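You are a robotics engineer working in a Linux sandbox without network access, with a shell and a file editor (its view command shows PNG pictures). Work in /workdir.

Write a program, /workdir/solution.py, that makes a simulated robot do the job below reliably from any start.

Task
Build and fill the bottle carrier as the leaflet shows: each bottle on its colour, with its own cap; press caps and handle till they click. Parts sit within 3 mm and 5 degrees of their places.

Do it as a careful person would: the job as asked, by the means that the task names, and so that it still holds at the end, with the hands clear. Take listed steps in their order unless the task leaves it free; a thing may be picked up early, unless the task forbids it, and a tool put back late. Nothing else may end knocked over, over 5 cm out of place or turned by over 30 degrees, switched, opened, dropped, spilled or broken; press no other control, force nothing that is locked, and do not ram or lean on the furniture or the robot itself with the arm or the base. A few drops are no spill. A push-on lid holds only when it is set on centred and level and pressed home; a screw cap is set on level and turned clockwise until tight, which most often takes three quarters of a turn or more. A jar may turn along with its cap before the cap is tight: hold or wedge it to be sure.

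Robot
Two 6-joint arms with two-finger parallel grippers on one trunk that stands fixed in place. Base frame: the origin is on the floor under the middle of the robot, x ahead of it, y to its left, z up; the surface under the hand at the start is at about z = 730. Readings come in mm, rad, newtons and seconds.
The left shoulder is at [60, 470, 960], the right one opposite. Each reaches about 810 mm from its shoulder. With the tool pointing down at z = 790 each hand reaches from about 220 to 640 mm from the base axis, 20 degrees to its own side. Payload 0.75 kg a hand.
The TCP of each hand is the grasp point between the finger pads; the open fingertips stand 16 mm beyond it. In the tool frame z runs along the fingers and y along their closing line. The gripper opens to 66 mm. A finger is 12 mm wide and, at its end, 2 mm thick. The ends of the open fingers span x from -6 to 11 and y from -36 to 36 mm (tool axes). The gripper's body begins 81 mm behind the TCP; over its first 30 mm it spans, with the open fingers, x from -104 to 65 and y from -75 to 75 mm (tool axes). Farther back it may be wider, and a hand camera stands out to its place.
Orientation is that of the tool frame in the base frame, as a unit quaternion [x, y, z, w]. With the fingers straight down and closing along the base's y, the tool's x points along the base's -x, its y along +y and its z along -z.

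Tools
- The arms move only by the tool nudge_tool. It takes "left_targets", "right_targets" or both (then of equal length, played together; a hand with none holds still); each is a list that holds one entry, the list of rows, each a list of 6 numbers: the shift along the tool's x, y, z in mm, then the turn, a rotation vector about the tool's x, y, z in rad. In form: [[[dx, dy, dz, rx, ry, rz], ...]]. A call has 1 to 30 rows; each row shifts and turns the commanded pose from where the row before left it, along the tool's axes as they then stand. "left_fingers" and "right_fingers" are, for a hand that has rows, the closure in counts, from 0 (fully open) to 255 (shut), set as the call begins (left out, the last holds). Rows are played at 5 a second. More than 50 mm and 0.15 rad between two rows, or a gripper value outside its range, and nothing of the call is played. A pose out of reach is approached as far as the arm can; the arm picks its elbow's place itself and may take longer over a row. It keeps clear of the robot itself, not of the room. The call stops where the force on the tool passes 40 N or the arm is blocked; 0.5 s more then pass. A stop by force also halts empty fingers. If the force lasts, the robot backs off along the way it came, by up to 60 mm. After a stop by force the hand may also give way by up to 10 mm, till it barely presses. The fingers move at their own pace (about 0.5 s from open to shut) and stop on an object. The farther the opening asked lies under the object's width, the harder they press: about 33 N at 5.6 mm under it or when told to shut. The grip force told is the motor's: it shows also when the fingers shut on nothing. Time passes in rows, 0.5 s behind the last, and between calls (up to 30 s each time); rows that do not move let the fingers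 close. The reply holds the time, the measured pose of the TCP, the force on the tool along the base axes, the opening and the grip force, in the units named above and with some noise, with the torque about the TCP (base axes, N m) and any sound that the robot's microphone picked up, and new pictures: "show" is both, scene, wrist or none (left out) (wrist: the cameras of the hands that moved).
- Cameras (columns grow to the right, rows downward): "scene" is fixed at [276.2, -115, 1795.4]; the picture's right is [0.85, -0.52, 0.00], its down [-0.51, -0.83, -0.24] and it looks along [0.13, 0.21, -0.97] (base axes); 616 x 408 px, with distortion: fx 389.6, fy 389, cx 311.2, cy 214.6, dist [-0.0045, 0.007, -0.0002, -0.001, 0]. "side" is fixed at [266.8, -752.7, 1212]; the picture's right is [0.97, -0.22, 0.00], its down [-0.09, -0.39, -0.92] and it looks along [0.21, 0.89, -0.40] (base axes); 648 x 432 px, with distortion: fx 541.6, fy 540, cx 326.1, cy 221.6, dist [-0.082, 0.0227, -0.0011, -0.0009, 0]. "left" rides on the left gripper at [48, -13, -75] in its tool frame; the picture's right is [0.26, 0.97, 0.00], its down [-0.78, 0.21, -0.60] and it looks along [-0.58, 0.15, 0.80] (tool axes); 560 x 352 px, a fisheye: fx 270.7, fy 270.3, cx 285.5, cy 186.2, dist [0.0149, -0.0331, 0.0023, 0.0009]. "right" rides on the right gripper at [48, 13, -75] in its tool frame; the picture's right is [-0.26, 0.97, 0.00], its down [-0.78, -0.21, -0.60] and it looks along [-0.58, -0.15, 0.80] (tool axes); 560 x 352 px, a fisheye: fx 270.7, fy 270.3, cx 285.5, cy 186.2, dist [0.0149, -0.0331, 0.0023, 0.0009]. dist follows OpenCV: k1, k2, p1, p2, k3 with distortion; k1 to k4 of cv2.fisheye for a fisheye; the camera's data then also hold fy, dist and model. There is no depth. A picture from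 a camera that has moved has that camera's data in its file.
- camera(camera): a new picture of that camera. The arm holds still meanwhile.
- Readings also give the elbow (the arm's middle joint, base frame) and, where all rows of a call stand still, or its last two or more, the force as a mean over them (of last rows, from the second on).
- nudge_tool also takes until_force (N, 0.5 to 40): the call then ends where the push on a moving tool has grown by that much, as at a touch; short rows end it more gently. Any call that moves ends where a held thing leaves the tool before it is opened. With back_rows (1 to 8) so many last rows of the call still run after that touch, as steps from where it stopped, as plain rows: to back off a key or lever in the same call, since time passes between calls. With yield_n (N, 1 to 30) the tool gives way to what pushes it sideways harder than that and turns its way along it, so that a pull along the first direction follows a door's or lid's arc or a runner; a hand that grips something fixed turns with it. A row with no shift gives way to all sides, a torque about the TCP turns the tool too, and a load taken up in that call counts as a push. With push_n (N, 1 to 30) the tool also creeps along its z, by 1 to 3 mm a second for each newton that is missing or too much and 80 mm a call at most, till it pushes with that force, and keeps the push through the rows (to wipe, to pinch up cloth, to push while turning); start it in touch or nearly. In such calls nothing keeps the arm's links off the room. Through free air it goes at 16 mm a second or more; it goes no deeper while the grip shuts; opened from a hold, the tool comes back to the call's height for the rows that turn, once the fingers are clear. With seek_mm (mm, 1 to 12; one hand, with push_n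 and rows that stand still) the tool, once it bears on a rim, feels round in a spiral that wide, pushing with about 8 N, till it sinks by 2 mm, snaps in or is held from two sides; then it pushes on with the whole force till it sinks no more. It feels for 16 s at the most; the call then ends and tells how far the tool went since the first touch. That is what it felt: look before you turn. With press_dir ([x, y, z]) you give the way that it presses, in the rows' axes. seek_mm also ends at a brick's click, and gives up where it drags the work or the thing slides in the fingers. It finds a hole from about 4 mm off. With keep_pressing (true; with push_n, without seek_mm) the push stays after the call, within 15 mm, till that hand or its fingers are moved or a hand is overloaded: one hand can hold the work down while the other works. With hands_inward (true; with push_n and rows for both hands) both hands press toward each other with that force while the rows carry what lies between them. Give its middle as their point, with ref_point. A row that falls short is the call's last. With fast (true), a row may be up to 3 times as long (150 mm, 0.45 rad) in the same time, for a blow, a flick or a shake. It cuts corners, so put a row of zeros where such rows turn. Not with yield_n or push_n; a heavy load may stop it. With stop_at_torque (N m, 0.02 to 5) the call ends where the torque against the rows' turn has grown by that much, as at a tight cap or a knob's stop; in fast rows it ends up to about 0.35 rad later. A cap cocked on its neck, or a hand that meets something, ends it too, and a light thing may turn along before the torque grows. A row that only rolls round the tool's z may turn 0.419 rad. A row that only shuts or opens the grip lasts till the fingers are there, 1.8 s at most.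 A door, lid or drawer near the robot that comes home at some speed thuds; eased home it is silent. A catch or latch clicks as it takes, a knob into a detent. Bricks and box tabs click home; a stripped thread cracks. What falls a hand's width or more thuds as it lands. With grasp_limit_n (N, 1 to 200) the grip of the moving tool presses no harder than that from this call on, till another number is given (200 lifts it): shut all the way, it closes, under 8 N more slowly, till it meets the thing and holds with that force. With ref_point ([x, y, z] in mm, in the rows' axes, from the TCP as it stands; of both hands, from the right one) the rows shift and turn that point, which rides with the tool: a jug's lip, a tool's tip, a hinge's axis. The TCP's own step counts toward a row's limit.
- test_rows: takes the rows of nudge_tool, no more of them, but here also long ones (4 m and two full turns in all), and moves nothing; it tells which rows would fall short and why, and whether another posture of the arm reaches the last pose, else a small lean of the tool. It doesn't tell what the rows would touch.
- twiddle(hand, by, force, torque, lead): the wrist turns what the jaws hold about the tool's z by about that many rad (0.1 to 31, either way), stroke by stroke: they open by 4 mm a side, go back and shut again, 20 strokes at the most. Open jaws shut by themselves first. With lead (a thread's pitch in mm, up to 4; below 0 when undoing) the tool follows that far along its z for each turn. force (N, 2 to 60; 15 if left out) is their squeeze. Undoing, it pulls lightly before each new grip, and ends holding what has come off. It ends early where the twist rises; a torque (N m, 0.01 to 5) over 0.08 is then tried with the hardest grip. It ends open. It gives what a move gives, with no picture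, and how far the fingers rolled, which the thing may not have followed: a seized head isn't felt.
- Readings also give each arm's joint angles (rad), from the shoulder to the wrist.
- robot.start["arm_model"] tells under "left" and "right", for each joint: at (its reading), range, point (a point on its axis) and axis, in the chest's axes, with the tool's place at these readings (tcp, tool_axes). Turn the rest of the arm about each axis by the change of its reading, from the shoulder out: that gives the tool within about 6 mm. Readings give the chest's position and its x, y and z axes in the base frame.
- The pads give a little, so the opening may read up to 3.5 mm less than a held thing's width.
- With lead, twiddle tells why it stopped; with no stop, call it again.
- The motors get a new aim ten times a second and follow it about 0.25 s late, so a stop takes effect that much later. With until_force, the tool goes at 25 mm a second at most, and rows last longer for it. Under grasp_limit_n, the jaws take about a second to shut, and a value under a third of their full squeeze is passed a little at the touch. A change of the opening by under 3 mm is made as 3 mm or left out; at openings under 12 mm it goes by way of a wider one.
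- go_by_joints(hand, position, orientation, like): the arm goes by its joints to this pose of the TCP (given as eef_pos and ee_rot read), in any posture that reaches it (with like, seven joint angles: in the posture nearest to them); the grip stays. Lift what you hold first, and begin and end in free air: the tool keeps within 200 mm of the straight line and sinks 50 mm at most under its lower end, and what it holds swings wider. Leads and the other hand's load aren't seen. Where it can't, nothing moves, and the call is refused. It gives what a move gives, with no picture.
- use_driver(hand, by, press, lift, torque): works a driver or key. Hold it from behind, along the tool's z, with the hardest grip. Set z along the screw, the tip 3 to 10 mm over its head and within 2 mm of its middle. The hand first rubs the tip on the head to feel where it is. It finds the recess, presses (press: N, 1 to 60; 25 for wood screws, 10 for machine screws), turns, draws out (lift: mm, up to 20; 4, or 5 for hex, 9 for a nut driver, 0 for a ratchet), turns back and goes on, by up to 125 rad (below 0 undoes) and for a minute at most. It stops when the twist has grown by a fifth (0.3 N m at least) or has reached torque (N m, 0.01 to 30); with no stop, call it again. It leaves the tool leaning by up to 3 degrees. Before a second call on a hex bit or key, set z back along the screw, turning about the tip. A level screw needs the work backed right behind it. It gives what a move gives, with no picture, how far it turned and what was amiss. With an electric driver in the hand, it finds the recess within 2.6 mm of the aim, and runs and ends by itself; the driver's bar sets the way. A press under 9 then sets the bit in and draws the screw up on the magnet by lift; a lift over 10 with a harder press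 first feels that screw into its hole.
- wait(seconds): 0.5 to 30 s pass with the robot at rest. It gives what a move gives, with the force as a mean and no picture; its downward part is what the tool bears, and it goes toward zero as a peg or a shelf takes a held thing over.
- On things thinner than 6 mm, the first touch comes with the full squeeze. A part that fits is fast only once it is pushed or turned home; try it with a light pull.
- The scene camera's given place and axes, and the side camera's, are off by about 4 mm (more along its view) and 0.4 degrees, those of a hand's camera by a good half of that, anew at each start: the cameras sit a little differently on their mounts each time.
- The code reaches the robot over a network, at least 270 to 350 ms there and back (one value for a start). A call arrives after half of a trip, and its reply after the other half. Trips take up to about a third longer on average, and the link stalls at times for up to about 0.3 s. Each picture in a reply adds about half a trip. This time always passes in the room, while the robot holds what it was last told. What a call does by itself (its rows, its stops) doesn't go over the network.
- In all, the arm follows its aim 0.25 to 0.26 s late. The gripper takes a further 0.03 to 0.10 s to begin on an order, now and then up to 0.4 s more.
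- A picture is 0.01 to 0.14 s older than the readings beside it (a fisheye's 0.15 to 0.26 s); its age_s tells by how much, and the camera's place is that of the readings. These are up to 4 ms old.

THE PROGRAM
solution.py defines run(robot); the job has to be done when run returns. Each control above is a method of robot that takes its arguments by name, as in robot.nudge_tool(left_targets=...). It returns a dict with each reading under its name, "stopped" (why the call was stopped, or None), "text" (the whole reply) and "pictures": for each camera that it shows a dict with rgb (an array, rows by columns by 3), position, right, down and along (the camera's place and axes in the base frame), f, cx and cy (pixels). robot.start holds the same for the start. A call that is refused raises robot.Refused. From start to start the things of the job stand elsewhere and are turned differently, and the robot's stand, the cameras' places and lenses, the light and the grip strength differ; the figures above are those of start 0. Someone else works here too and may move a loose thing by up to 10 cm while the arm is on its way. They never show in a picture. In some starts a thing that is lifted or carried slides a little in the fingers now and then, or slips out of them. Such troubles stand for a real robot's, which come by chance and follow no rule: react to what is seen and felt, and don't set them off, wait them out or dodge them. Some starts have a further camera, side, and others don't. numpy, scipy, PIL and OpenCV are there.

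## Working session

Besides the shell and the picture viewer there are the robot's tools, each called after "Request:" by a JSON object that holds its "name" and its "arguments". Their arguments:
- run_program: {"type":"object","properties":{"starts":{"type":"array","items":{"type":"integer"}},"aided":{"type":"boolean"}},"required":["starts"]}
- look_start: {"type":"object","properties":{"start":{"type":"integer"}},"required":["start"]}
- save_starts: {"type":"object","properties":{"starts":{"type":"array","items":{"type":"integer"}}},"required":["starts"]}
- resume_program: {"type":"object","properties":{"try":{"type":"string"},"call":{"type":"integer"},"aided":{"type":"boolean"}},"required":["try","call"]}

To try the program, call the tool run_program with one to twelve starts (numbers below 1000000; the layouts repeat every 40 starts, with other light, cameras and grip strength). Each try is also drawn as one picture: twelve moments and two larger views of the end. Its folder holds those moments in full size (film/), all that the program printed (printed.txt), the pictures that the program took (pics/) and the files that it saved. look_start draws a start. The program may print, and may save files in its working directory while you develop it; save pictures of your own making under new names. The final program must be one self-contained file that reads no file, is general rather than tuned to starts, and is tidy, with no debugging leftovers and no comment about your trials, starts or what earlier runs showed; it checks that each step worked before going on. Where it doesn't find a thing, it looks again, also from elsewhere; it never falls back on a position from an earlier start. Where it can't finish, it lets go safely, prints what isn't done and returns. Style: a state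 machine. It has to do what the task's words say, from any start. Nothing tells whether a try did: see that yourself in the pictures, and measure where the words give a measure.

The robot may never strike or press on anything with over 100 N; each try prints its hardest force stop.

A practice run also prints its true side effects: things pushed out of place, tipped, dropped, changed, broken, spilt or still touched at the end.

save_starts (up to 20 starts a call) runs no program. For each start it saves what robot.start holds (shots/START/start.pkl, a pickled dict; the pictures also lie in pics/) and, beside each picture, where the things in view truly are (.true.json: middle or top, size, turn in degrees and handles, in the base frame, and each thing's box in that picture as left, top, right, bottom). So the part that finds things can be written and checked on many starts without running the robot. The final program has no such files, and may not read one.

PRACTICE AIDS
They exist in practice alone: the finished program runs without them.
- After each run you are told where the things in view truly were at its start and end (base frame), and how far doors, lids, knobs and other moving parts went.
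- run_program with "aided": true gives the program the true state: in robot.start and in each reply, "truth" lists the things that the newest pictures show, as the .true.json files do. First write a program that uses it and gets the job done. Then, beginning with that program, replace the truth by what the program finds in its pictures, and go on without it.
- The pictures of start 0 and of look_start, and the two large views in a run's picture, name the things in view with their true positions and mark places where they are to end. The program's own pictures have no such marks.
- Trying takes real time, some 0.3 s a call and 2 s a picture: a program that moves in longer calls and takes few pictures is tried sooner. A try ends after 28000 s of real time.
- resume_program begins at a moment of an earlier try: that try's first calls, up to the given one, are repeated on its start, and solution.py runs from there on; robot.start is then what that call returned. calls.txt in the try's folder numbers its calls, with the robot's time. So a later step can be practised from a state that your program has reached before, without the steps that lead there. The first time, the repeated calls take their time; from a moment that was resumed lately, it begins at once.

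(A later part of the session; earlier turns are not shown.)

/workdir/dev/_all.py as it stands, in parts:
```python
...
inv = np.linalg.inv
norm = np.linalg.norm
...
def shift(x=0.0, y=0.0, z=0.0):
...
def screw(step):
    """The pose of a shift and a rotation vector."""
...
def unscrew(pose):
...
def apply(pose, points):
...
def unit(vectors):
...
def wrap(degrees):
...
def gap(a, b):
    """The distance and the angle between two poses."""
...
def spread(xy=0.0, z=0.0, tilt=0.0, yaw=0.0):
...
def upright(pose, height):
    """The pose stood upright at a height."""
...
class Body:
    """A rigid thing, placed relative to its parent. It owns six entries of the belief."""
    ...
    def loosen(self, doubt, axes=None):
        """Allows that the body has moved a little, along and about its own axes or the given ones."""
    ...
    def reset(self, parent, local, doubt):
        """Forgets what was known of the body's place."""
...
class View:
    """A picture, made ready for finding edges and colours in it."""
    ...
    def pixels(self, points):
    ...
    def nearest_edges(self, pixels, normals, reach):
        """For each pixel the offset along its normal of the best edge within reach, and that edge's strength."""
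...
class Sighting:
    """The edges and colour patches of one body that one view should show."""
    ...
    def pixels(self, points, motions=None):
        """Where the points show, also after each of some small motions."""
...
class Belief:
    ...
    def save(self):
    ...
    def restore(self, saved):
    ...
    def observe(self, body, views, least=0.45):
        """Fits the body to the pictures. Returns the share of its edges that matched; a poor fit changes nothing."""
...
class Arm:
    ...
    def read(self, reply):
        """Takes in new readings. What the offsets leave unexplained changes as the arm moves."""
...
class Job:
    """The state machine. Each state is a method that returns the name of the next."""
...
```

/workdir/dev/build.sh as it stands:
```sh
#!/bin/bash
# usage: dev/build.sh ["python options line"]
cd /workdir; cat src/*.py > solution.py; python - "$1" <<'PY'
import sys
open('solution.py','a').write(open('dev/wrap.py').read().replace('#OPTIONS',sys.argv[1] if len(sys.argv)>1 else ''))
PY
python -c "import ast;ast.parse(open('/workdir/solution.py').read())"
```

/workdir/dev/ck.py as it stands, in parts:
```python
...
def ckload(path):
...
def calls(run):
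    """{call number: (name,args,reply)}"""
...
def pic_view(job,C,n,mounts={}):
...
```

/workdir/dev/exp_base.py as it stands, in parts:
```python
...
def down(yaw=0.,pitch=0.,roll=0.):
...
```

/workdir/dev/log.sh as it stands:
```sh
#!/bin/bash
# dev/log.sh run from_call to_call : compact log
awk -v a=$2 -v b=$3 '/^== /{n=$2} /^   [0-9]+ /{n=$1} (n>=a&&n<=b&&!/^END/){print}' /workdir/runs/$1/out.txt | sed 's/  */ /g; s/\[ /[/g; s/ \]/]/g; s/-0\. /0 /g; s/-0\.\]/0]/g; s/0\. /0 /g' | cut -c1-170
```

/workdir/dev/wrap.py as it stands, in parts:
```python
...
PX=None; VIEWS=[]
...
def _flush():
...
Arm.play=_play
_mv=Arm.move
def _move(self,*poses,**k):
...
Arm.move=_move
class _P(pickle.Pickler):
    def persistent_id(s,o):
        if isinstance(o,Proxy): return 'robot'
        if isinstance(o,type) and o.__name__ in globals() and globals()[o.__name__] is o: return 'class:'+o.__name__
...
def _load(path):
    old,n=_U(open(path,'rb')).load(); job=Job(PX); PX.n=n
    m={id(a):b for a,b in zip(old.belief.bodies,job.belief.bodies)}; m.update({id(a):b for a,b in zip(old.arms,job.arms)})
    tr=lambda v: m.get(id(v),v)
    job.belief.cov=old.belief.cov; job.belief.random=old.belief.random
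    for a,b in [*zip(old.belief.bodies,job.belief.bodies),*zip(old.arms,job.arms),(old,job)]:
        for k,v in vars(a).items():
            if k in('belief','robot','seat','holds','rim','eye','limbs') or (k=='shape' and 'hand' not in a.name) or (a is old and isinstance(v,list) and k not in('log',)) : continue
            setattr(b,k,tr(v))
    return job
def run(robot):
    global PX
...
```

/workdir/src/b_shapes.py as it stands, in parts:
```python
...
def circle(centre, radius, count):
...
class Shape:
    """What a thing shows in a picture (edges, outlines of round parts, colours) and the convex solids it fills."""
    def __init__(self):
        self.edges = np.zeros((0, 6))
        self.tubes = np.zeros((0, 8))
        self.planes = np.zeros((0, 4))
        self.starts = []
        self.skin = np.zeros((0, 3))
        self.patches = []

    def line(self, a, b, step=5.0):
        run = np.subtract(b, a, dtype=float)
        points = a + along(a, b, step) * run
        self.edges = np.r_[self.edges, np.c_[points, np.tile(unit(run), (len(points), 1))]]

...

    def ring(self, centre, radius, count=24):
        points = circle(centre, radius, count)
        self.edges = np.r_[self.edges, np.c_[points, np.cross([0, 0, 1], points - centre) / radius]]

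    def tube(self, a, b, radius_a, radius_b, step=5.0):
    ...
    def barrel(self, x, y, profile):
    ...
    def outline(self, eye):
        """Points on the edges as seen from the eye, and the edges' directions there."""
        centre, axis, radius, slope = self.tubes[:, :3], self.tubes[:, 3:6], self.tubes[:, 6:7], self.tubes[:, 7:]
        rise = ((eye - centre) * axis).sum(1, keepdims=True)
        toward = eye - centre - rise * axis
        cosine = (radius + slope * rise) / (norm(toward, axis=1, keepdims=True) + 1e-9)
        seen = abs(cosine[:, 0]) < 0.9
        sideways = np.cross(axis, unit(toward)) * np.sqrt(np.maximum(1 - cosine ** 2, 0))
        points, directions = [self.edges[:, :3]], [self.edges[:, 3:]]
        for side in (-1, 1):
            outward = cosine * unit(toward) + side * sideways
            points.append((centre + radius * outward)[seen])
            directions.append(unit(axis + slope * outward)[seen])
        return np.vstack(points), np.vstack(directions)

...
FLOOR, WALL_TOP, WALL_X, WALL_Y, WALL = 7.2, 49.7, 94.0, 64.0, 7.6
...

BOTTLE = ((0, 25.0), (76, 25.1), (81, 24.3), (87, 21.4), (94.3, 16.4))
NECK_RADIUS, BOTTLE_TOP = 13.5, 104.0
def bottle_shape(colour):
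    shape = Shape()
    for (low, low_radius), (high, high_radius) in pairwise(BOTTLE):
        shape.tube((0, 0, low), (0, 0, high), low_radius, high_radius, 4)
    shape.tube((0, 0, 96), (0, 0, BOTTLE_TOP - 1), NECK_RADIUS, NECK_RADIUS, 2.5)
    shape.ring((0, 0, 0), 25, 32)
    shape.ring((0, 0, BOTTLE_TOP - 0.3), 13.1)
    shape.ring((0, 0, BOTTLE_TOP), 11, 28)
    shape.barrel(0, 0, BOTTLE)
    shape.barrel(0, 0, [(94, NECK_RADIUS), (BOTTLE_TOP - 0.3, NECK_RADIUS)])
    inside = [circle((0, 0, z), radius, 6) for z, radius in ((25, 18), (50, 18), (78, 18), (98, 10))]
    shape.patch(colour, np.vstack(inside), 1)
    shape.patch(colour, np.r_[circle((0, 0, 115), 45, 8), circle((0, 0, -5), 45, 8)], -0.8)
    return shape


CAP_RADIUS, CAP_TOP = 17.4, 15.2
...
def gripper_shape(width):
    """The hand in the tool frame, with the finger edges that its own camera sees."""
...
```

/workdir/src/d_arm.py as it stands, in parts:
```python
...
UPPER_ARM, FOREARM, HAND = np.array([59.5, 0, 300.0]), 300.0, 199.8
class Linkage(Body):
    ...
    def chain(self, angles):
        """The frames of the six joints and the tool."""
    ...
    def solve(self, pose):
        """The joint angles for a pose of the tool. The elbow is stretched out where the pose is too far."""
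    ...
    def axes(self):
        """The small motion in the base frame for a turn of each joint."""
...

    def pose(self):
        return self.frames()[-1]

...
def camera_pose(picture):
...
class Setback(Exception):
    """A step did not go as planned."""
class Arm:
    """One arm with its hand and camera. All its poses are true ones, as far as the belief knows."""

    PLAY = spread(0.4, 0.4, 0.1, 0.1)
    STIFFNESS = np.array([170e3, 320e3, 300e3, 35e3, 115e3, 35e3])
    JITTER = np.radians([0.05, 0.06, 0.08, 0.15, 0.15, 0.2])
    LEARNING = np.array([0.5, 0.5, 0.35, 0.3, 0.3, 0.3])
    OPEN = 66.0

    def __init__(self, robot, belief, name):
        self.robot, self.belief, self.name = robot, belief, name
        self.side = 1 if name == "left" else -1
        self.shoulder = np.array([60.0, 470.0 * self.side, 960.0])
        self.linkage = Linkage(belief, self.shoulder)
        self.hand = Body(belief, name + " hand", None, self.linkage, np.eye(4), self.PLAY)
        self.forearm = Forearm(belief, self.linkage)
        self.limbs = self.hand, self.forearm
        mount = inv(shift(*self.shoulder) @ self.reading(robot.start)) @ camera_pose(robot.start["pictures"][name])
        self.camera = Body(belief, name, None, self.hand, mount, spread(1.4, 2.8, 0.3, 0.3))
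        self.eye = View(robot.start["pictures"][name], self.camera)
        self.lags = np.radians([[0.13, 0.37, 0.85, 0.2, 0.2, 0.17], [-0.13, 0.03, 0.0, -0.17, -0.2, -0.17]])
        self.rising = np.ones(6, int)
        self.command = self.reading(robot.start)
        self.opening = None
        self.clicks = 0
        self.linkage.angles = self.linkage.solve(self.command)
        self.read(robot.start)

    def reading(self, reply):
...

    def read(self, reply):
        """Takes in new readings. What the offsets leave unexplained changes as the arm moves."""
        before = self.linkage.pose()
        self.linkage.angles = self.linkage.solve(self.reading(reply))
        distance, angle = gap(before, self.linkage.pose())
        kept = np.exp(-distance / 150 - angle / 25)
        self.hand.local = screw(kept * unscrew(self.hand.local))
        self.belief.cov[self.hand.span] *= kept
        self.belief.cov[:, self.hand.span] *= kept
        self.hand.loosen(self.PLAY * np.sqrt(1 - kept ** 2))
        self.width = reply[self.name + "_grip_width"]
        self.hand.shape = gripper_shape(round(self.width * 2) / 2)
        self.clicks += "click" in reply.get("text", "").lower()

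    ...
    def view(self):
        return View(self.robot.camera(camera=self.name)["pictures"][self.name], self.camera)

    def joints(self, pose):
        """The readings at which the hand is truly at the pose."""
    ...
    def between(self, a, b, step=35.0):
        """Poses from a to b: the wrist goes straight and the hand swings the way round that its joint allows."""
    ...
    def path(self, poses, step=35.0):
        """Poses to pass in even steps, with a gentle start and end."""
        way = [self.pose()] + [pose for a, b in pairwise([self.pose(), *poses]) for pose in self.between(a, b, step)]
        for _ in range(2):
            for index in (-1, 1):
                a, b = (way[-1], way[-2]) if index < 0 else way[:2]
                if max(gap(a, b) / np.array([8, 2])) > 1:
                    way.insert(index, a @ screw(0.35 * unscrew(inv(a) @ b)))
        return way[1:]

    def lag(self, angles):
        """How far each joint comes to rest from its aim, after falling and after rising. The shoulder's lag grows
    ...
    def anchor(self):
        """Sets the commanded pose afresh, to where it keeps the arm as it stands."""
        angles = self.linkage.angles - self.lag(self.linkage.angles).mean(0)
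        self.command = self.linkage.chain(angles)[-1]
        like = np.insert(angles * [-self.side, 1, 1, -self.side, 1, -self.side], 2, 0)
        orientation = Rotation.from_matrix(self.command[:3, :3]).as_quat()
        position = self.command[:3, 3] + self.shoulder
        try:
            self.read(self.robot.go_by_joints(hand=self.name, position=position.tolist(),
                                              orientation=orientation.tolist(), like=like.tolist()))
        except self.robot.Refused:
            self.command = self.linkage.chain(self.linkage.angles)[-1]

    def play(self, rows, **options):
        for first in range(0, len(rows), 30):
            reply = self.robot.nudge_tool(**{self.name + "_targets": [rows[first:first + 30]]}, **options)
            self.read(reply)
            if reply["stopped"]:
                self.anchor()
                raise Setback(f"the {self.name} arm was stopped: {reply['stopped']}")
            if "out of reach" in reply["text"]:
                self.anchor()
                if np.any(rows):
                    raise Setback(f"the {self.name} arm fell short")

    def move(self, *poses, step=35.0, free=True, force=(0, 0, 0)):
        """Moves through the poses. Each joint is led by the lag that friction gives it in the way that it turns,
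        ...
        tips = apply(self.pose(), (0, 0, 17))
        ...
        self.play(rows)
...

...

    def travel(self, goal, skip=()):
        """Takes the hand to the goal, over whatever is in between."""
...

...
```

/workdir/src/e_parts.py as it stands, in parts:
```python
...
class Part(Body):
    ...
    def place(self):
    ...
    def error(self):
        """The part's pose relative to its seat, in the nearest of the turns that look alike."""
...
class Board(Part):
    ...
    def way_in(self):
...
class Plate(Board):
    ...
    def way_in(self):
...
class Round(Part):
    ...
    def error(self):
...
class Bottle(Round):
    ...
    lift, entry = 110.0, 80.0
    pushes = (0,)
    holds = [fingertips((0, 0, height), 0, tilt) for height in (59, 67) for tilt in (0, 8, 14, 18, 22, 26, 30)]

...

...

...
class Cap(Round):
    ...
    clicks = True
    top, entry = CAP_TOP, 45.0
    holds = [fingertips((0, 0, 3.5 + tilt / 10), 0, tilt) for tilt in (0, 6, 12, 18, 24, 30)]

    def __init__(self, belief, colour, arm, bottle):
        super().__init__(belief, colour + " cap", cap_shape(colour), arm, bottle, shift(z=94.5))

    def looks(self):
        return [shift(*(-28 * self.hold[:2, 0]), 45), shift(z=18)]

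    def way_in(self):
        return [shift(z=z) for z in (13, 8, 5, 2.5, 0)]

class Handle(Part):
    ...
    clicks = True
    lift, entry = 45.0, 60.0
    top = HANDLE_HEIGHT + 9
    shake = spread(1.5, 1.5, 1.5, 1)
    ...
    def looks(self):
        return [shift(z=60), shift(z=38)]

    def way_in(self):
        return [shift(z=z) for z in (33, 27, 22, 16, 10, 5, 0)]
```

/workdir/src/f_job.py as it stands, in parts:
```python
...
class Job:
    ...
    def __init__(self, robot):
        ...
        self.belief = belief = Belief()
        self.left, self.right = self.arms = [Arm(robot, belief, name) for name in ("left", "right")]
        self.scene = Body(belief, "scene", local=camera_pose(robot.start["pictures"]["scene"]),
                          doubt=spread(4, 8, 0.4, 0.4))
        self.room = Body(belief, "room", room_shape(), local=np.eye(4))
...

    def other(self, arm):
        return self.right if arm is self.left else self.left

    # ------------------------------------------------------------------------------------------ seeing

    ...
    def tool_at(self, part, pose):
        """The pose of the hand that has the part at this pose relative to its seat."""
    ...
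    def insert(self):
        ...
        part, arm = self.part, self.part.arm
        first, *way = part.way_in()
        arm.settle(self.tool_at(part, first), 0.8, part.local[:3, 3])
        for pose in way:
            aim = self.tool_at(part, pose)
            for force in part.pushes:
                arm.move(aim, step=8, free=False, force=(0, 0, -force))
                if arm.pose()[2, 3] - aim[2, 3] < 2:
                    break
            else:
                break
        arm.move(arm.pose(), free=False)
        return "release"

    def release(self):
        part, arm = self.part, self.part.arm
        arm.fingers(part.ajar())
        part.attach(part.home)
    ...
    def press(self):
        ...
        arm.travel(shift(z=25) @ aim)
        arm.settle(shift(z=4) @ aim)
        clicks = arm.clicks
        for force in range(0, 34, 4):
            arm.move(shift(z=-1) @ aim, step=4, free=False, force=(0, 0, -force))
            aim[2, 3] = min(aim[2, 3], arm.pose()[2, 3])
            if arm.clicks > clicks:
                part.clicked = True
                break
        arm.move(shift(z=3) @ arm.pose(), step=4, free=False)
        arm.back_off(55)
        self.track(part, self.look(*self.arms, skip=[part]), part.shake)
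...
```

View /workdir/view/a.png

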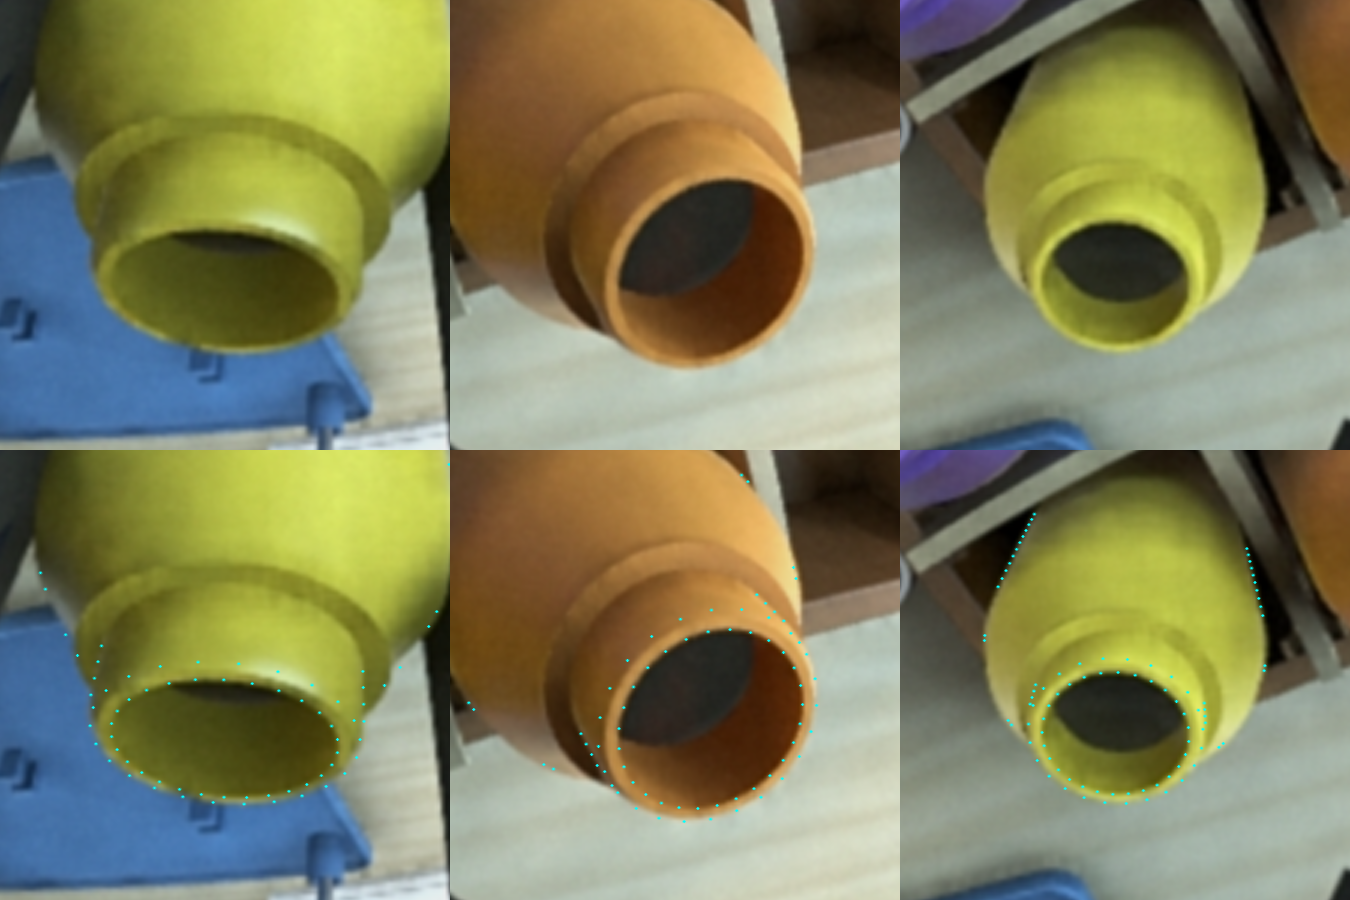

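```bash
cd /workdir; python - <<'E'
s=open('src/b_shapes.py').read()
s=s.replace("self.edges = np.zeros((0, 6))","self.edges = np.zeros((0, 9))")
s=s.replace("np.c_[points, np.tile(unit(run), (len(points), 1))]]","np.c_[points, np.tile(unit(run), (len(points), 1)), 0 * points]]")
s=s.replace('''    def ring(self, centre, radius, count=24):
        points = circle(centre, radius, count)
        self.edges = np.r_[self.edges, np.c_[points, np.cross([0, 0, 1], points - centre) / radius]]
''','''    def ring(self, centre, radius, count=24, rounded=False):
        """A circular edge. A rounded one shows only on its far side."""
        points = circle(centre, radius, count)
        outward = (points - centre) / radius
        self.edges = np.r_[self.edges, np.c_[points, np.cross([0, 0, 1], outward), rounded * outward]]
''')
s=s.replace('''        points, directions = [self.edges[:, :3]], [self.edges[:, 3:]]
''','''        edges = self.edges[((eye - self.edges[:, :3]) * self.edges[:, 6:]).sum(1) <= 0]
        points, directions = [edges[:, :3]], [edges[:, 3:6]]
''')
a=s.index("BOTTLE = (("); b=s.index("    inside = [circle")
s=s[:a]+'''BOTTLE = ((0, 25.0), (76, 25.1), (81.5, 24.3), (87.5, 21.4), (95, 16.4))
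NECK_RADIUS, BOTTLE_TOP = 13.5, 106.0
R_IN, R_OUT = 10.9, 12.3


def bottle_shape(colour):
    shape = Shape()
    for (low, low_radius), (high, high_radius) in pairwise(BOTTLE):
        shape.tube((0, 0, low), (0, 0, high), low_radius, high_radius, 4)
    shape.tube((0, 0, 96), (0, 0, BOTTLE_TOP - 2), NECK_RADIUS, NECK_RADIUS, 2.5)
    shape.ring((0, 0, 0), 25, 32)
    shape.ring((0, 0, BOTTLE[-1][0]), BOTTLE[-1][1], 16)
    shape.ring((0, 0, BOTTLE_TOP), R_OUT, 24, rounded=True)
    shape.ring((0, 0, BOTTLE_TOP), R_IN, 28)
    shape.barrel(0, 0, BOTTLE)
    shape.barrel(0, 0, [(94, NECK_RADIUS), (BOTTLE_TOP - 2, NECK_RADIUS), (BOTTLE_TOP - 0.2, R_OUT)])
'''+s[b:]
open('src/b_shapes.py','w').write(s)
E
cd dev; cat >> ck.py <<'E'
def fresh(j):
    """today's shapes for an old checkpoint"""
    n=Job(j.robot)
    for a,b in zip(j.belief.bodies,n.belief.bodies):
        if 'hand' in a.name.split(): a.shape=gripper_shape(round(getattr(j,a.name.split()[0]).width*2)/2)
        else: a.shape=b.shape
    return j
E
cat > m13.py <<'E'
from ck import *
import lib
C=calls('../runs/017_start8'); S=[]
for ckn,vs in(('0262_insert',(261,262)),('0270_check',(269,270)),('0285_insert',(284,285)),('0297_check',(296,297))):
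    j=fresh(ckload(f'../runs/017_start8/ck/{ckn}.pkl')); V=[pic_view(j,C,n) for n in vs]
    for a in j.arms: a.hand.loosen(spread(1,1,.3,.3))
    for _ in range(2):
        for b in (j.carrier,*j.boards): q=j.belief.observe(b,V)
    for b in j.bottles:
        if b.parent is j.carrier: b.reset(j.carrier,upright(b.local,FLOOR),spread(1.5))
        elif b.parent: b.loosen(spread(1,2,1))
        else: continue
        if (j.belief.observe(b,V) or 0)>.7: S.append((j,b,V))
P=dict(top=106.,rin=10.9,rout=12.3,neck=13.5,lz=95.,lr=16.4,z1=81.5,z2=87.5,r=25.)
def score(P):
    lib.BOTTLE_TOP=P['top']; lib.R_IN=P['rin']; lib.R_OUT=P['rout']; lib.NECK_RADIUS=P['neck']
    lib.BOTTLE=((0,P['r']),(76,P['r']+.1),(P['z1'],24.3),(P['z2'],21.4),(P['lz'],P['lr'])); out=[]
    for j,b,V in S:
        s=j.belief.save(); b.shape=lib.bottle_shape(b.name.split()[0]); b.loosen(spread(.5,0 if b.parent is j.carrier else .5)); j.belief.observe(b,V)
        for v in V:
            g=Sighting(v,b)
            if len(g.points)>10:
                o,st=v.nearest_edges(g.pixels(g.points),g.normals,2.5); out+=list(np.exp(-o**2)*np.clip(st/8-.3,0,1))
        j.belief.restore(s)
    return np.mean(out)
print(len(S),score(P))
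for k,st in(('rin',.2),('rout',.25),('neck',.2),('lz',.5),('lr',.3),('top',.4),('z1',1),('z2',.7),('r',.2)):
    sc=[score({**P,k:P[k]+d*st}) for d in(-2,-1,0,1,2)]; print(k,P[k],st,(np.array(sc)*1000).round())
    if k!='top': P[k]+=(np.argmax(sc)-2)*st
print(P)
E
OMP_NUM_THREADS=1 python m13.py | sed 's/np.float64//g'
```

```text
13 0.7507441004190728
rin 10.9 0.2 [676. 711. 751. 758. 726.]
rout 12.3 0.25 [716. 741. 758. 757. 739.]
neck 13.5 0.2 [739. 751. 758. 753. 746.]
lz 95.0 0.5 [748. 755. 759. 766. 777.]
lr 16.4 0.3 [769. 774. 776. 773. 761.]
top 106.0 0.4 [739. 762. 776. 765. 726.]
z1 81.5 1 [764. 770. 776. 786. 793.]
z2 87.5 0.7 [792. 796. 794. 789. 783.]
r 25.0 0.2 [722. 769. 797. 793. 763.]
{'top': 106.0, 'rin': (11.1), 'rout': (12.3), 'neck': (13.5), 'lz': (96.0), 'lr': (16.4), 'z1': (83.5), 'z2': (86.8), 'r': (25.0)}
```

```bash
cd /workdir; python - <<'E'
s=open('src/b_shapes.py').read()
s=s.replace("BOTTLE = ((0, 25.0), (76, 25.1), (81.5, 24.3), (87.5, 21.4), (95, 16.4))","BOTTLE = ((0, 25.0), (78, 25.05), (83, 24.0), (88, 21.4), (96, 16.4))")
s=s.replace("R_IN, R_OUT = 10.9, 12.3\n","").replace("R_OUT","12.4").replace("R_IN","11")
s=s.replace("shape.tube((0, 0, 96), (0, 0, BOTTLE_TOP - 2)","shape.tube((0, 0, 97), (0, 0, BOTTLE_TOP - 2)").replace("[(94, NECK_RADIUS)","[(95, NECK_RADIUS)")
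open('src/b_shapes.py','w').write(s)

s=open('src/d_arm.py').read()
s=s.replace('''        mount = inv(shift(*self.shoulder) @ self.reading(robot.start)) @ camera_pose(robot.start["pictures"][name])
        self.camera = Body(belief, name, None, self.hand, mount, spread(1.4, 2.8, 0.3, 0.3))
''','''        self.mount = inv(shift(*self.shoulder) @ self.reading(robot.start)) @ camera_pose(robot.start["pictures"][name])
        self.camera = Body(belief, name, None, self.hand, self.mount, spread(1.4, 2.8, 0.3, 0.3))
''')
s=s.replace('''        self.opening = None
        self.clicks = 0
        self.linkage.angles = self.linkage.solve(self.command)
        self.read(robot.start)
''','''        self.opening = self.fellow = self.aim = None
        self.clicks = 0
        self.trim = np.zeros(6)
        self.passed = self.linkage.angles = self.linkage.solve(self.command)
        self.read(robot.start)
''')
a=s.index("    def read(self, reply):"); b=s.index("    def pose(self):\n        return self.hand.pose()")
s=s[:a]+'''    def follow(self, reading):
        """Takes in a new reading of the tool. What the offsets leave unexplained changes as the arm moves."""
        before = self.linkage.pose()
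        self.linkage.angles = self.linkage.solve(reading)
        distance, angle = gap(before, self.linkage.pose())
        kept = np.exp(-distance / 150 - angle / 25)
        self.hand.local = screw(kept * unscrew(self.hand.local))
        self.belief.cov[self.hand.span] *= kept
        self.belief.cov[:, self.hand.span] *= kept
        self.hand.loosen(self.PLAY * np.sqrt(1 - kept ** 2))

    def read(self, reply):
        self.follow(self.reading(reply))
        self.width = reply[self.name + "_grip_width"]
        self.hand.shape = gripper_shape(round(self.width * 2) / 2)

    def call(self, control, **arguments):
        """Uses a control of the robot. The resting arm creeps, so both take in the reply."""
        reply = getattr(self.robot, control)(**arguments)
        self.read(reply)
        self.fellow.read(reply)
        self.clicks += "click" in reply["text"].lower()
        return reply

'''+s[b:]
s=s.replace('''        return View(self.robot.camera(camera=self.name)["pictures"][self.name], self.camera)
''','''        picture = self.robot.camera(camera=self.name)["pictures"][self.name]
        self.follow(shift(*-self.shoulder) @ camera_pose(picture) @ inv(self.mount))
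        return View(picture, self.camera)
''')
s=s.replace('''        way = [self.pose()] + [pose for a, b in pairwise([self.pose(), *poses]) for pose in self.between(a, b, step)]''','''        way = [poses[0]] + [pose for a, b in pairwise(poses) for pose in self.between(a, b, step)]''')
s=s.replace('''            self.read(self.robot.go_by_joints(hand=self.name, position=position.tolist(),
                                              orientation=orientation.tolist(), like=like.tolist()))
''','''            self.call("go_by_joints", hand=self.name, position=position.tolist(), orientation=orientation.tolist(),
                      like=like.tolist())
''')
s=s.replace('''            reply = self.robot.nudge_tool(**{self.name + "_targets": [rows[first:first + 30]]}, **options)
            self.read(reply)
''','''            reply = self.call("nudge_tool", **{self.name + "_targets": [rows[first:first + 30]]}, **options)
''')
a=s.index("    def move(self,"); b=s.index("    def travel(")
s=s[:a]+'''    def drive(self, *poses, step=8.0, push=0.0):
        """Goes on from the last aim through the poses. Each joint is led by the lag that friction gives it in the
        way that it turns, and by what it yields to the force with which the fingertips are to push down."""
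        force = np.array([0, 0, -push])
        wrench = np.r_[force, np.cross(apply(self.pose(), (0, 0, 17)), force)]
        lead = self.trim + self.linkage.axes().T @ wrench / self.STIFFNESS
        rows = []
        for pose in self.path([self.aim, *poses], step):
            angles = self.joints(pose)
            turning = abs(angles - self.passed) > self.JITTER
            self.rising = np.where(turning, angles > self.passed, self.rising)
            self.passed = np.where(turning, angles, self.passed)
            command = self.linkage.chain(angles - self.lag(angles)[self.rising, range(6)] + lead)[-1]
            distance, angle = gap(self.command, command)
            for left in range(int(max(distance / 48, angle / 8.3)) + 1, 0, -1):
                row = unscrew(inv(self.command) @ command) / left
                rows.append(row.tolist())
                self.command = self.command @ screw(row)
        self.aim = poses[-1]
        self.play(rows)

    def move(self, *poses, step=35.0, free=True):
        """Goes from where the hand is through the poses. In free air the lags are learnt."""
        self.aim, self.passed, self.trim = self.pose(), self.linkage.angles, np.zeros(6)
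        turned = abs(self.joints(poses[-1]) - self.linkage.angles) > 0.015
        self.drive(*poses, step=step)
        if free:
            surprise = self.linkage.angles - self.joints(self.aim)
            if abs(surprise).max() > 0.04:
                self.anchor()
                raise Setback(f"the {self.name} arm did not get where it was sent")
            self.lags[self.rising, range(6)] += turned * np.clip(surprise, -0.008, 0.008) * self.LEARNING

    def miss(self, point=(0, 0, 17)):
        return apply(self.pose(), point) - apply(self.aim, point)

    def steer(self, point):
        """Trims the next moves so that a point of the hand gets over its place. A slight turn about the wrist does
        that with the least backlash."""
        wrist = apply(self.aim, (0, 0, -HAND))
        lever, step = apply(self.aim, point) - wrist, -0.9 * self.miss(point)
        step[2] = -step[:2] @ lever[:2] / lever[2]
        swing = shift(*wrist) @ screw([0, 0, 0, *np.cross(lever, step) / (lever @ lever)]) @ shift(*-wrist)
        self.trim = self.trim + self.joints(swing @ self.aim) - self.joints(self.aim)

    def settle(self, pose, tolerance, point=(0, 0, 17)):
        """Moves to the pose and corrects till a point of the hand is that nearly over or under its place."""
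        self.move(pose)
        for attempt in range(6):
            *aside, above = self.miss(point)
            if norm(aside) < tolerance + 0.1 * attempt and abs(above) < 2:
                return
            self.steer(point)
            if abs(above) > 1.5:
                self.trim = self.trim + self.joints(shift(z=-0.7 * above) @ pose) - self.joints(pose)
            self.drive(pose)
        if norm(self.miss(point)) > 5:
            raise Setback(f"something is in the way of the {self.name} hand")

    def unload(self):
        """Takes back the push, without lifting the hand."""
        self.aim = shift(z=self.miss()[2]) @ self.aim
        self.passed = self.joints(self.aim)
        self.drive(self.aim)

'''+s[b:]
s=s.replace("LEARNING = np.array([0.5, 0.5, 0.35, 0.3, 0.3, 0.3])","LEARNING = np.array([0.4, 0.4, 0.2, 0.2, 0.2, 0.2])")
open('src/d_arm.py','w').write(s)

s=open('src/f_job.py').read()
s=s.replace('''for name in ("left", "right")]
''','''for name in ("left", "right")]
        self.left.fellow, self.right.fellow = self.right, self.left
''')
s=s.replace('''    def other(self, arm):
        return self.right if arm is self.left else self.left

''','')
import re
s=re.sub(r"self\.other\(([a-z.]+)\)",r"\1.fellow",s)
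a=s.index("        first, *way = part.way_in()"); b=s.index("    def release(self):")
s=s[:a]+'''        first, *way = part.way_in()
        arm.settle(self.tool_at(part, first), 0.7, part.local[:3, 3])
        for pose in way:
            if part.error()[2, 3] > part.rim:
                arm.steer(part.local[:3, 3])
            for push in part.pushes:
                arm.drive(self.tool_at(part, pose), push=push)
                if arm.miss()[2] < 2.2:
                    break
            else:
                break
        if push or arm.miss()[2] > 2:
            arm.unload()
        return "release"

'''+s[b:]
s=s.replace('''        arm.settle(shift(z=4) @ aim)
        clicks = arm.clicks
        for force in range(0, 34, 4):
            arm.move(shift(z=-1) @ aim, step=4, free=False, force=(0, 0, -force))
            aim[2, 3] = min(aim[2, 3], arm.pose()[2, 3])
''','''        arm.settle(shift(z=5) @ aim, 1)
        clicks = arm.clicks
        for push in range(0, 34, 4):
            arm.drive(shift(z=-1) @ aim, push=push)
            aim[2, 3] = min(aim[2, 3], arm.pose()[2, 3])
''').replace('''        arm.move(shift(z=3) @ arm.pose(), step=4, free=False)
''','''        arm.unload()
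''')
s=s.replace("""                self.clicks""","""                self.clicks""")
open('src/f_job.py','w').write(s)
s=open('src/e_parts.py').read()
s=s.replace("    pushes = (0,)\n","    pushes, rim = (0, 3), 3.0\n").replace("shift(z=94.5)","shift(z=96)")
s=s.replace("    top, entry = CAP_TOP, 45.0\n","    top, entry, rim = CAP_TOP, 45.0, 11.0\n").replace("for z in (13, 8, 5, 2.5, 0)]","for z in (15, 11, 7, 4, 2, 0)]").replace("shift(z=18)]","shift(z=22)]")
s=s.replace("    lift, entry = 45.0, 60.0\n","    lift, entry, rim = 45.0, 60.0, 31.0\n").replace("for z in (33, 27, 22, 16, 10, 5, 0)]","for z in (35, 31, 27, 22, 16, 10, 5, 0)]").replace("[shift(z=60), shift(z=38)]","[shift(z=60), shift(z=42)]")
open('src/e_parts.py','w').write(s)

s=open('dev/wrap.py').read()
a=s.index("_mv=Arm.move"); b=s.index("class _P(")
s=s[:a]+'''_mv=Arm.drive
def _drive(self,*poses,**k):
    _flush(); _mv(self,*poses,**k); P=self.pose(); T=poses[-1]; held=[b for b in self.belief.bodies if b.parent is self.hand and isinstance(b,Part)]
    print(f'   {PX.n} {self.name[0]} t{PX.t:.0f} to',T[:3,3].round(),'err',self.miss(),f'{gap(P,T)[1]:.1f}d F',np.array(PX.last[self.name+'_force']).round(),k.get('push') or '',*[('part',b.error()[:3,3]) [1] for b in held if b.home.known and norm(b.error()[:2,3])<20])
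Arm.drive=_drive
'''+s[b:]
open('dev/wrap.py','w').write(s)
E
grep -n "other(" src/*.py; dev/build.sh "RESUME='/workdir/runs/014_start8/ck/0194_choose.pkl'; UNTIL='sum(c.done for c in job.caps)>=2'"
```

```text
(no output)
```

Request:
{"name": "resume_program", "arguments": {"try": "runs/014_start8", "call": 194, "aided": true}}

```text
start 8: the program ran to its end; ended at 326 s after 3 calls; force stops 0; side effects: none; picture: runs/019_start8/film.png
truly, at the start (base frame, mm): plywood carrier base middle [470.0, -12.0, 755.0], turned 2.0 degrees; long divider middle [575.0, -298.0, 766.0], turned -96.0 degrees; short divider middle [525.0, -248.0, 766.0], turned -96.0 degrees; short divider middle [470.0, -242.0, 766.0], turned -96.0 degrees; picnic name plate middle [482.0, -367.0, 765.0], turned -96.0 degrees; red juice bottle middle [575.0, 275.0, 789.0], turned -90.0 degrees; orange juice bottle middle [652.0, 351.0, 789.0], turned -90.0 degrees; yellow juice bottle middle [575.0, 199.0, 789.0], turned -90.0 degrees; green juice bottle middle [652.0, 199.0, 789.0], turned -90.0 degrees; blue juice bottle middle [575.0, 351.0, 789.0], turned -90.0 degrees; purple juice bottle middle [652.0, 275.0, 789.0], turned -90.0 degrees; red juice cap middle [513.0, 187.0, 744.0], turned -90.0 degrees; orange juice cap middle [465.0, 223.0, 744.0], turned -90.0 degrees; yellow juice cap middle [426.0, 413.0, 738.0], turned -10.0 degrees; green juice cap middle [465.0, 363.0, 744.0], turned -90.0 degrees; blue juice cap middle [513.0, 257.0, 744.0], turned -90.0 degrees
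truly, at the end (base frame, mm): plywood carrier base middle [306.0, -20.0, 755.0], turned -87.0 degrees; long divider middle [310.0, -19.0, 767.0], turned -87.0 degrees; short divider middle [308.0, 13.0, 767.0], turned -177.0 degrees; short divider middle [312.0, -51.0, 767.0], turned -177.0 degrees; picnic name plate middle [236.0, -24.0, 771.0], turned -87.0 degrees; red juice bottle middle [575.0, 275.0, 789.0], turned -90.0 degrees; orange juice bottle middle [652.0, 351.0, 789.0], turned -90.0 degrees; yellow juice bottle middle [575.0, 199.0, 789.0], turned -90.0 degrees; green juice bottle middle [652.0, 199.0, 789.0], turned -90.0 degrees; blue juice bottle middle [575.0, 351.0, 789.0], turned -90.0 degrees; purple juice bottle middle [652.0, 275.0, 789.0], turned -90.0 degrees; red juice cap middle [513.0, 187.0, 744.0], turned -90.0 degrees; orange juice cap middle [465.0, 223.0, 744.0], turned -90.0 degrees; yellow juice cap middle [426.0, 413.0, 738.0], turned -10.0 degrees; green juice cap middle [465.0, 363.0, 744.0], turned -90.0 degrees; blue juice cap middle [513.0, 257.0, 744.0], turned -90.0 degrees
Traceback (most recent call last):
  File "solution.py", line 1774, in run
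    job.step()
    ~~~~~~~~^^
  File "solution.py", line 1257, in step
    self.state = getattr(self, self.state)()
                 ~~~~~~~~~~~~~~~~~~~~~~~~~^^
  File "solution.py", line 1596, in grasp
    if not self.close_in(arm, part, part.hold, STIR * ([1, 1, 1, 1, 1, 0] if isinstance(part, Round) else 1)):
           ~~~~~~~~~~~~~^^^^^^^^^^^^^^^^^^^^^^^^^^^^^^^^^^^^^^^^^^^^^^^^^^^^^^^^^^^^^^^^^^^^^^^^^^^^^^^^^^^^^
  File "solution.py", line 1510, in close_in
    arm.move(stop)
    ~~~~~~~~^^^^^^
  File "solution.py", line 983, in move
    self.drive(*poses, step=step)
    ~~~~~~~~~~^^^^^^^^^^^^^^^^^^^
  File "solution.py", line 1741, in _drive
    _flush(); _mv(self,*poses,**k); P=self.pose(); T=poses[-1]; held=[b for b in self.belief.bodies if b.parent is self.hand and isinstance(b,Part)]
    ~~~~~~^^
  File "solution.py", line 1724, in _flush
    s=Sighting(v,b)
  File "solution.py", line 511, in __init__
    points, directions = body.shape.outline(apply(inv(pose), eye))
                         ~~~~~~~~~~~~~~~~~~^^^^^^^^^^^^^^^^^^^^^^^
  File "solution.py", line 185, in outline
    edges = self.edges[((eye - self.edges[:, :3]) * self.edges[:, 6:]).sum(1) <= 0]
                        ~~~~~~~~~~~~~~~~~~~~~~~~~~^~~~~~~~~~~~~~~~~~~
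ValueError: operands could not be broadcast together with shapes (0,3) (0,0)
```

```bash
cd /workdir; grep -E "^[a-zA-Z]" runs/019_start8/out.txt | grep -v END; grep "^==" runs/019_start8/out.txt | tail -14 | tr '\n' ';'
```

```text
Traceback (most recent call last):
ValueError: operands could not be broadcast together with shapes (0,3) (0,0) 
== 194 choose name plate t=0 real=0 cpu=1;== 194 grasp green bottle t=0 real=0 cpu=1;
```

```bash
cd /workdir; python - <<'E'
s=open('dev/wrap.py').read()
s=s.replace("(k=='shape' and 'hand' not in a.name)","k=='shape'").replace("    return job\n","    for a in job.arms: a.hand.shape=gripper_shape(round(a.width*2)/2)\n    return job\n")
open('dev/wrap.py','w').write(s)
E
dev/build.sh "RESUME='/workdir/runs/014_start8/ck/0194_choose.pkl'; UNTIL='sum(c.done for c in job.caps)>=2'"
```

```text
(no output)
```

Request:
{"name": "resume_program", "arguments": {"try": "runs/014_start8", "call": 194, "aided": true}}

```text
start 8: the program ran to its end; ended at 549 s after 143 calls; force stops 0; side effects: bc bottle blue is still touched; picture: runs/020_start8/film.png
truly, at the start (base frame, mm): plywood carrier base middle [470.0, -12.0, 755.0], turned 2.0 degrees; long divider middle [575.0, -298.0, 766.0], turned -96.0 degrees; short divider middle [525.0, -248.0, 766.0], turned -96.0 degrees; short divider middle [470.0, -242.0, 766.0], turned -96.0 degrees; picnic name plate middle [482.0, -367.0, 765.0], turned -96.0 degrees; red juice bottle middle [575.0, 275.0, 789.0], turned -90.0 degrees; orange juice bottle middle [652.0, 351.0, 789.0], turned -90.0 degrees; yellow juice bottle middle [575.0, 199.0, 789.0], turned -90.0 degrees; green juice bottle middle [652.0, 199.0, 789.0], turned -90.0 degrees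; blue juice bottle middle [575.0, 351.0, 789.0], turned -90.0 degrees; purple juice bottle middle [652.0, 275.0, 789.0], turned -90.0 degrees; red juice cap middle [513.0, 187.0, 744.0], turned -90.0 degrees; orange juice cap middle [465.0, 223.0, 744.0], turned -90.0 degrees; yellow juice cap middle [426.0, 413.0, 738.0], turned -10.0 degrees; green juice cap middle [465.0, 363.0, 744.0], turned -90.0 degrees; blue juice cap middle [513.0, 257.0, 744.0], turned -90.0 degrees
truly, at the end (base frame, mm): plywood carrier base middle [306.0, -20.0, 755.0], turned -87.0 degrees; long divider middle [310.0, -19.0, 767.0], turned -87.0 degrees; short divider middle [308.0, 13.0, 767.0], turned -177.0 degrees; short divider middle [312.0, -51.0, 767.0], turned -177.0 degrees; picnic name plate middle [236.0, -24.0, 771.0], turned -87.0 degrees; red juice bottle middle [339.0, 44.0, 790.0], turned -117.0 degrees; orange juice bottle middle [343.0, -18.0, 790.0], turned -162.0 degrees; yellow juice bottle middle [345.0, -82.0, 790.0], turned -86.0 degrees; green juice bottle middle [272.0, 43.0, 790.0], turned -140.0 degrees; blue juice bottle middle [576.0, 351.0, 900.0], turned -90.0 degrees; purple juice bottle middle [282.0, -87.0, 790.0], turned -147.0 degrees; red juice cap middle [513.0, 187.0, 744.0], turned -90.0 degrees; orange juice cap middle [465.0, 223.0, 744.0], turned -90.0 degrees; yellow juice cap middle [426.0, 413.0, 738.0], turned -10.0 degrees; green juice cap middle [465.0, 363.0, 744.0], turned -90.0 degrees; blue juice cap middle [513.0, 257.0, 744.0], turned -90.0 degrees
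```

```bash
cd /workdir; grep -E "^[a-zA-Z]" runs/020_start8/out.txt | grep -v END; grep "^==" runs/020_start8/out.txt | tail -14 | tr '\n' ';'
```

```text
green bottle True False [ 0.2 -0.7  0.   0.   0.  -0. ]
purple bottle True False [ 1.6  1.   0.  -0.   0.  -0. ]
orange bottle True False [ 0.2 -0.7  0.  -0.  -0.   0. ]
yellow bottle True False [-0.  -1.8 -0.  -0.   0.   0. ]
red bottle True False [ 1.8 -0.7  0.  -0.   0.  -0. ]
carry: the right arm fell short
== 274 carry yellow bottle t=455 real=166 cpu=15;== 281 insert yellow bottle t=466 real=185 cpu=17;== 291 release yellow bottle t=478 real=198 cpu=17;== 295 check yellow bottle t=482 real=204 cpu=18;== 295 choose yellow bottle t=482 real=204 cpu=18;== 295 grasp red bottle t=482 real=204 cpu=19;== 303 carry red bottle t=499 real=218 cpu=19;== 309 insert red bottle t=507 real=232 cpu=22;== 320 release red bottle t=520 real=245 cpu=22;== 324 check red bottle t=524 real=250 cpu=23;== 324 choose red bottle t=524 real=251 cpu=23;== 324 grasp blue bottle t=524 real=251 cpu=23;== 335 carry blue bottle t=544 real=270 cpu=24;== 337 stop blue bottle t=549 real=277 cpu=25;
```

```bash
cd /workdir; dev/log.sh 020_start8 194 340 | awk '/^== /{p=($3=="insert"||$3=="release"||$2>=335)} p' | grep -v "obs .*\(cap\|divider\|handle\|plate\)" | grep -v fingers| cut -c1-330 | sed 's/ t[0-9]* to//' | awk '!/obs/ || (prev!=$2 $3){print} {prev=$2 $3}' | head -120; grep TXT runs/020_start8/out.txt | cut -c1-500
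```

```text
== 210 insert green bottle t=349 real=40 cpu=5
 211 l [269. 47. 827.] err [0.2 -0.6 1.8] 0.3d F [0 -1. 1.] [1. 0.1 7.8]
 212 l [269. 47. 827.] err [-0.2 0.2 -0.6] 0.3d F [0 0 2.] [0.1 -0.3 5.4]
 213 l [269. 47. 823.] err [-0.4 0.2 -0.4] 0.3d F [0 -1. 1.] [0 -0.5 1.6]
 214 l [269. 47. 821.] err [-0.2 0 0.5] 0.4d F [0 0 3.] [0.4 -0.4 0]
== 214 release green bottle t=355 real=46 cpu=5
 216 l [269. 47. 881.] err [-1.1 0.5 -0.1] 0.2d F [0 0 -3.] 
 obs carrier 0217l+0218r q=0.91 [0 0 0 0 0 -0.1]
 obs green bottle 0217l+0218r q=0.80 [-1.6 -0.2 0 0 0 0.]
== 232 insert purple bottle t=387 real=88 cpu=9
 233 l [276. -79. 826.] err [1.4 1.4 1.] 0.2d F [0 0 2.] [-1.2 1.7 7.]
 234 l [276. -79. 826.] err [-0.8 1.5 -2.5] 0.5d F [-1. 2. 0.] [-1.6 -1.2 3.5]
 235 l [276. -79. 826.] err [0.3 1.9 -3.] 0.5d F [-2. 3. 0.] [-2.1 -0.1 3.]
 236 l [276. -79. 826.] err [0.3 1. -2.1] 0.5d F [-1. 2. 0.] [-0.9 -0.2 3.9]
 237 l [276. -79. 826.] err [0.4 0.4 -1.4] 0.5d F [-1. 5. 0] [-0.3 -0.1 4.6]
 238 l [276. -79. 822.] err [0.5 -0.1 2.4] 0.6d F [-2. 3. 1.] [0.3 0 4.4]
 239 l [276. -79. 822.] err [1.5 -0.5 -0.4] 0.5d F [0 0 1.] 3 [1. 1.4 1.6]
 240 l [276. -79. 819.] err [1.7 -0.7 2.1] 0.6d F [-1. 3. 2.] [1.5 1.6 1.6]
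 241 l [276. -79. 822.] err [1.7 -0.7 -0.1] 0.6d F [-1. 3. 0] [1.5 1.6 1.5]
== 241 release purple bottle t=398 real=100 cpu=9
 243 l [279. -80 882.] err [1. 0.3 0.8] 0.1d F [0 -2. -2.] 
 obs green bottle 0245r q=0.49 REJ 
 obs carrier 0244l+0245r q=0.90 [0 0.1 0 0 0 0]
 obs purple bottle 0244l+0245r q=0.80 [-0.4 -1.4 0 0 0 0.]
== 259 insert orange bottle t=430 real=140 cpu=13
 260 l [341. -12. 826.] err [0.6 0.5 0.6] 0.3d F [0 0 2.] [-0.7 0.8 6.6]
 261 l [341. -12. 826.] err [-0.6 0.1 -0.1] 0.3d F [0 0 1.] [-0.1 -0.6 5.9]
 262 l [341. -12. 822.] err [-0.3 0.1 -0.7] 0.2d F [0 0 1.] [-0.1 -0.5 1.3]
 263 l [341. -12. 820.] err [0.3 0.2 0.3] 0.3d F [-1. 0 2.] [-0.1 0 -0.2]
== 263 release orange bottle t=437 real=146 cpu=13
 265 l [341. -12. 879.] err [1.7 1. 0.5] 0.3d F [0 -1. -2.] 
 obs purple bottle 0266l q=0.97 [0.1 0 0 0 0 0.]
 obs yellow bottle 0267r q=0.82 [0 0 0 0 0 0]
 obs carrier 0266l+0267r q=0.89 [-0.3 0.1 0 0 0 -0.1]
 obs orange bottle 0266l+0267r q=0.86 [0 -0.9 0 0 0 0.]
== 281 insert yellow bottle t=466 real=185 cpu=17
 282 l [345. -79. 827.] err [1.5 2. -2.4] 0.5d F [-2. 5. 2.] [-2.4 1.7 3.6]
 283 l [345. -79. 827.] err [1.2 0.3 -2.5] 0.4d F [1. -2. 0] [-0.1 1.1 3.5]
 284 l [345. -79. 827.] err [1.2 0.5 -2.8] 0.4d F [-1. 2. -1.] [-0.4 1. 3.2]
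 285 l [345. -79. 827.] err [-0.9 0.5 -2.3] 0.9d F [-2. 5. 0] [-0.6 -1.8 3.8]
 286 l [345. -79. 827.] err [0.1 0.8 -0.4] 0.8d F [-2. 6. 0] [-0.9 -0.6 5.7]
 287 l [345. -79. 823.] err [1.1 -1.7 4.2] 0.8d F [1. -3. 1.] [2.5 0.6 6.2]
 288 l [345. -79. 823.] err [0 0.9 0.5] 0.7d F [-3. 6. 0.] 3 [-0.8 -0.7 2.5]
 289 l [345. -79. 821.] err [1.1 -1.3 3.4] 0.7d F [0 -1. 1.] [2.1 0.6 2.9]
 290 l [345. -79. 821.] err [1.3 -0.8 2.9] 0.5d F [0 1. 1.] 3 [1.2 0.8 2.4]
 291 l [345. -79. 824.] err [0.7 0.3 -0.1] 0.6d F [-3. 5. -1.] [-0.1 0.1 2.3]
== 291 release yellow bottle t=478 real=198 cpu=17
 293 l [346. -78. 883.] err [1.7 -0.8 2.2] 0.4d F [3. -6. -1.] 
 obs orange bottle 0294l q=0.97 [0 0 0 0 0 0]
 obs purple bottle 0295r q=0.96 [0.1 0 0 0 0 0.]
 obs carrier 0294l+0295r q=0.89 [0.1 -0.1 0 0 0 0]
 obs yellow bottle 0294l+0295r q=0.94 [-1.9 -0.1 0 0 0 0.]
== 309 insert red bottle t=507 real=232 cpu=22
 310 l [339. 48. 824.] err [-0.2 1.2 -0.5] 0.2d F [0 -1. 1.] [-1.4 -0.1 5.5]
 311 l [339. 48. 824.] err [-0.1 0.7 -1.3] 0.2d F [-1. 1. 1.] [-0.7 -0.3 4.7]
 312 l [339. 48. 824.] err [-0.2 1.1 -1.9] 0.2d F [-2. 3. 2.] [-1.1 -0.3 4.1]
 313 l [339. 48. 824.] err [0.5 0.1 -2.3] 0.3d F [0 0 1.] [0.2 0.4 3.7]
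 314 l [339. 48. 824.] err [0.5 0.1 -2.5] 0.3d F [0 0 0.] [0.2 0.4 3.5]
 315 l [339. 48. 824.] err [0.2 0.4 -2.5] 0.3d F [1. -1. 0] [-0.2 0 3.5]
 316 l [339. 48. 824.] err [-0.7 1.4 -2.1] 0.3d F [-1. 1. -1.] [-1.6 -1. 3.9]
 317 l [339. 48. 820.] err [-0.6 1.3 2.] 0.3d F [-2. 1. 0.] [-1.5 -0.9 4.]
 318 l [339. 48. 817.] err [1.6 -2.1 4.] 0.9d F [1. -1. 1.] [3.2 1.6 3.5]
 319 l [339. 48. 817.] err [1.6 -2.1 3.1] 0.9d F [0 -1. 1.] 3 [3.2 1.6 2.6]
 320 l [339. 48. 820.] err [0.4 -0.4 0.6] 0.5d F [-1. 2. 1.] [1. 0.2 3.2]
== 320 release red bottle t=520 real=245 cpu=22
 322 l [339. 47. 881.] err [0.4 0.5 0.9] 0.4d F [1. 0 -3.] 
 obs green bottle 0323l q=0.90 [0 -0.2 0 0 0 0.]
 obs orange bottle 0323l q=0.91 [0 0 0 0 0 0.]
 obs yellow bottle 0324r q=0.89 [0.1 0 0 0 0 0.]
 obs orange bottle 0324r q=0.94 [0 0 0 0 0 0]
 obs purple bottle 0324r q=0.96 [0 0 0 0 0 0.]
 obs carrier 0323l+0324r q=0.89 [0.1 0.1 0 0 0 0]
 obs red bottle 0323l+0324r q=0.88 [-0.3 -1. 0 0 0 0.]
== 335 carry blue bottle t=544 real=270 cpu=24
 TXT 336 ["right hand out of reach, approached as far as the arm can: row 14 (row 14: the arm can't take that pose from this posture; short by 8.0 mm and 0.105 rad)"]
carry: the right arm fell short
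== 337 stop blue bottle t=549 real=277 cpu=25
   TXT 336 ["right hand out of reach, approached as far as the arm can: row 14 (row 14: the arm can't take that pose from this posture; short by 8.0 mm and 0.105 rad)"]
```

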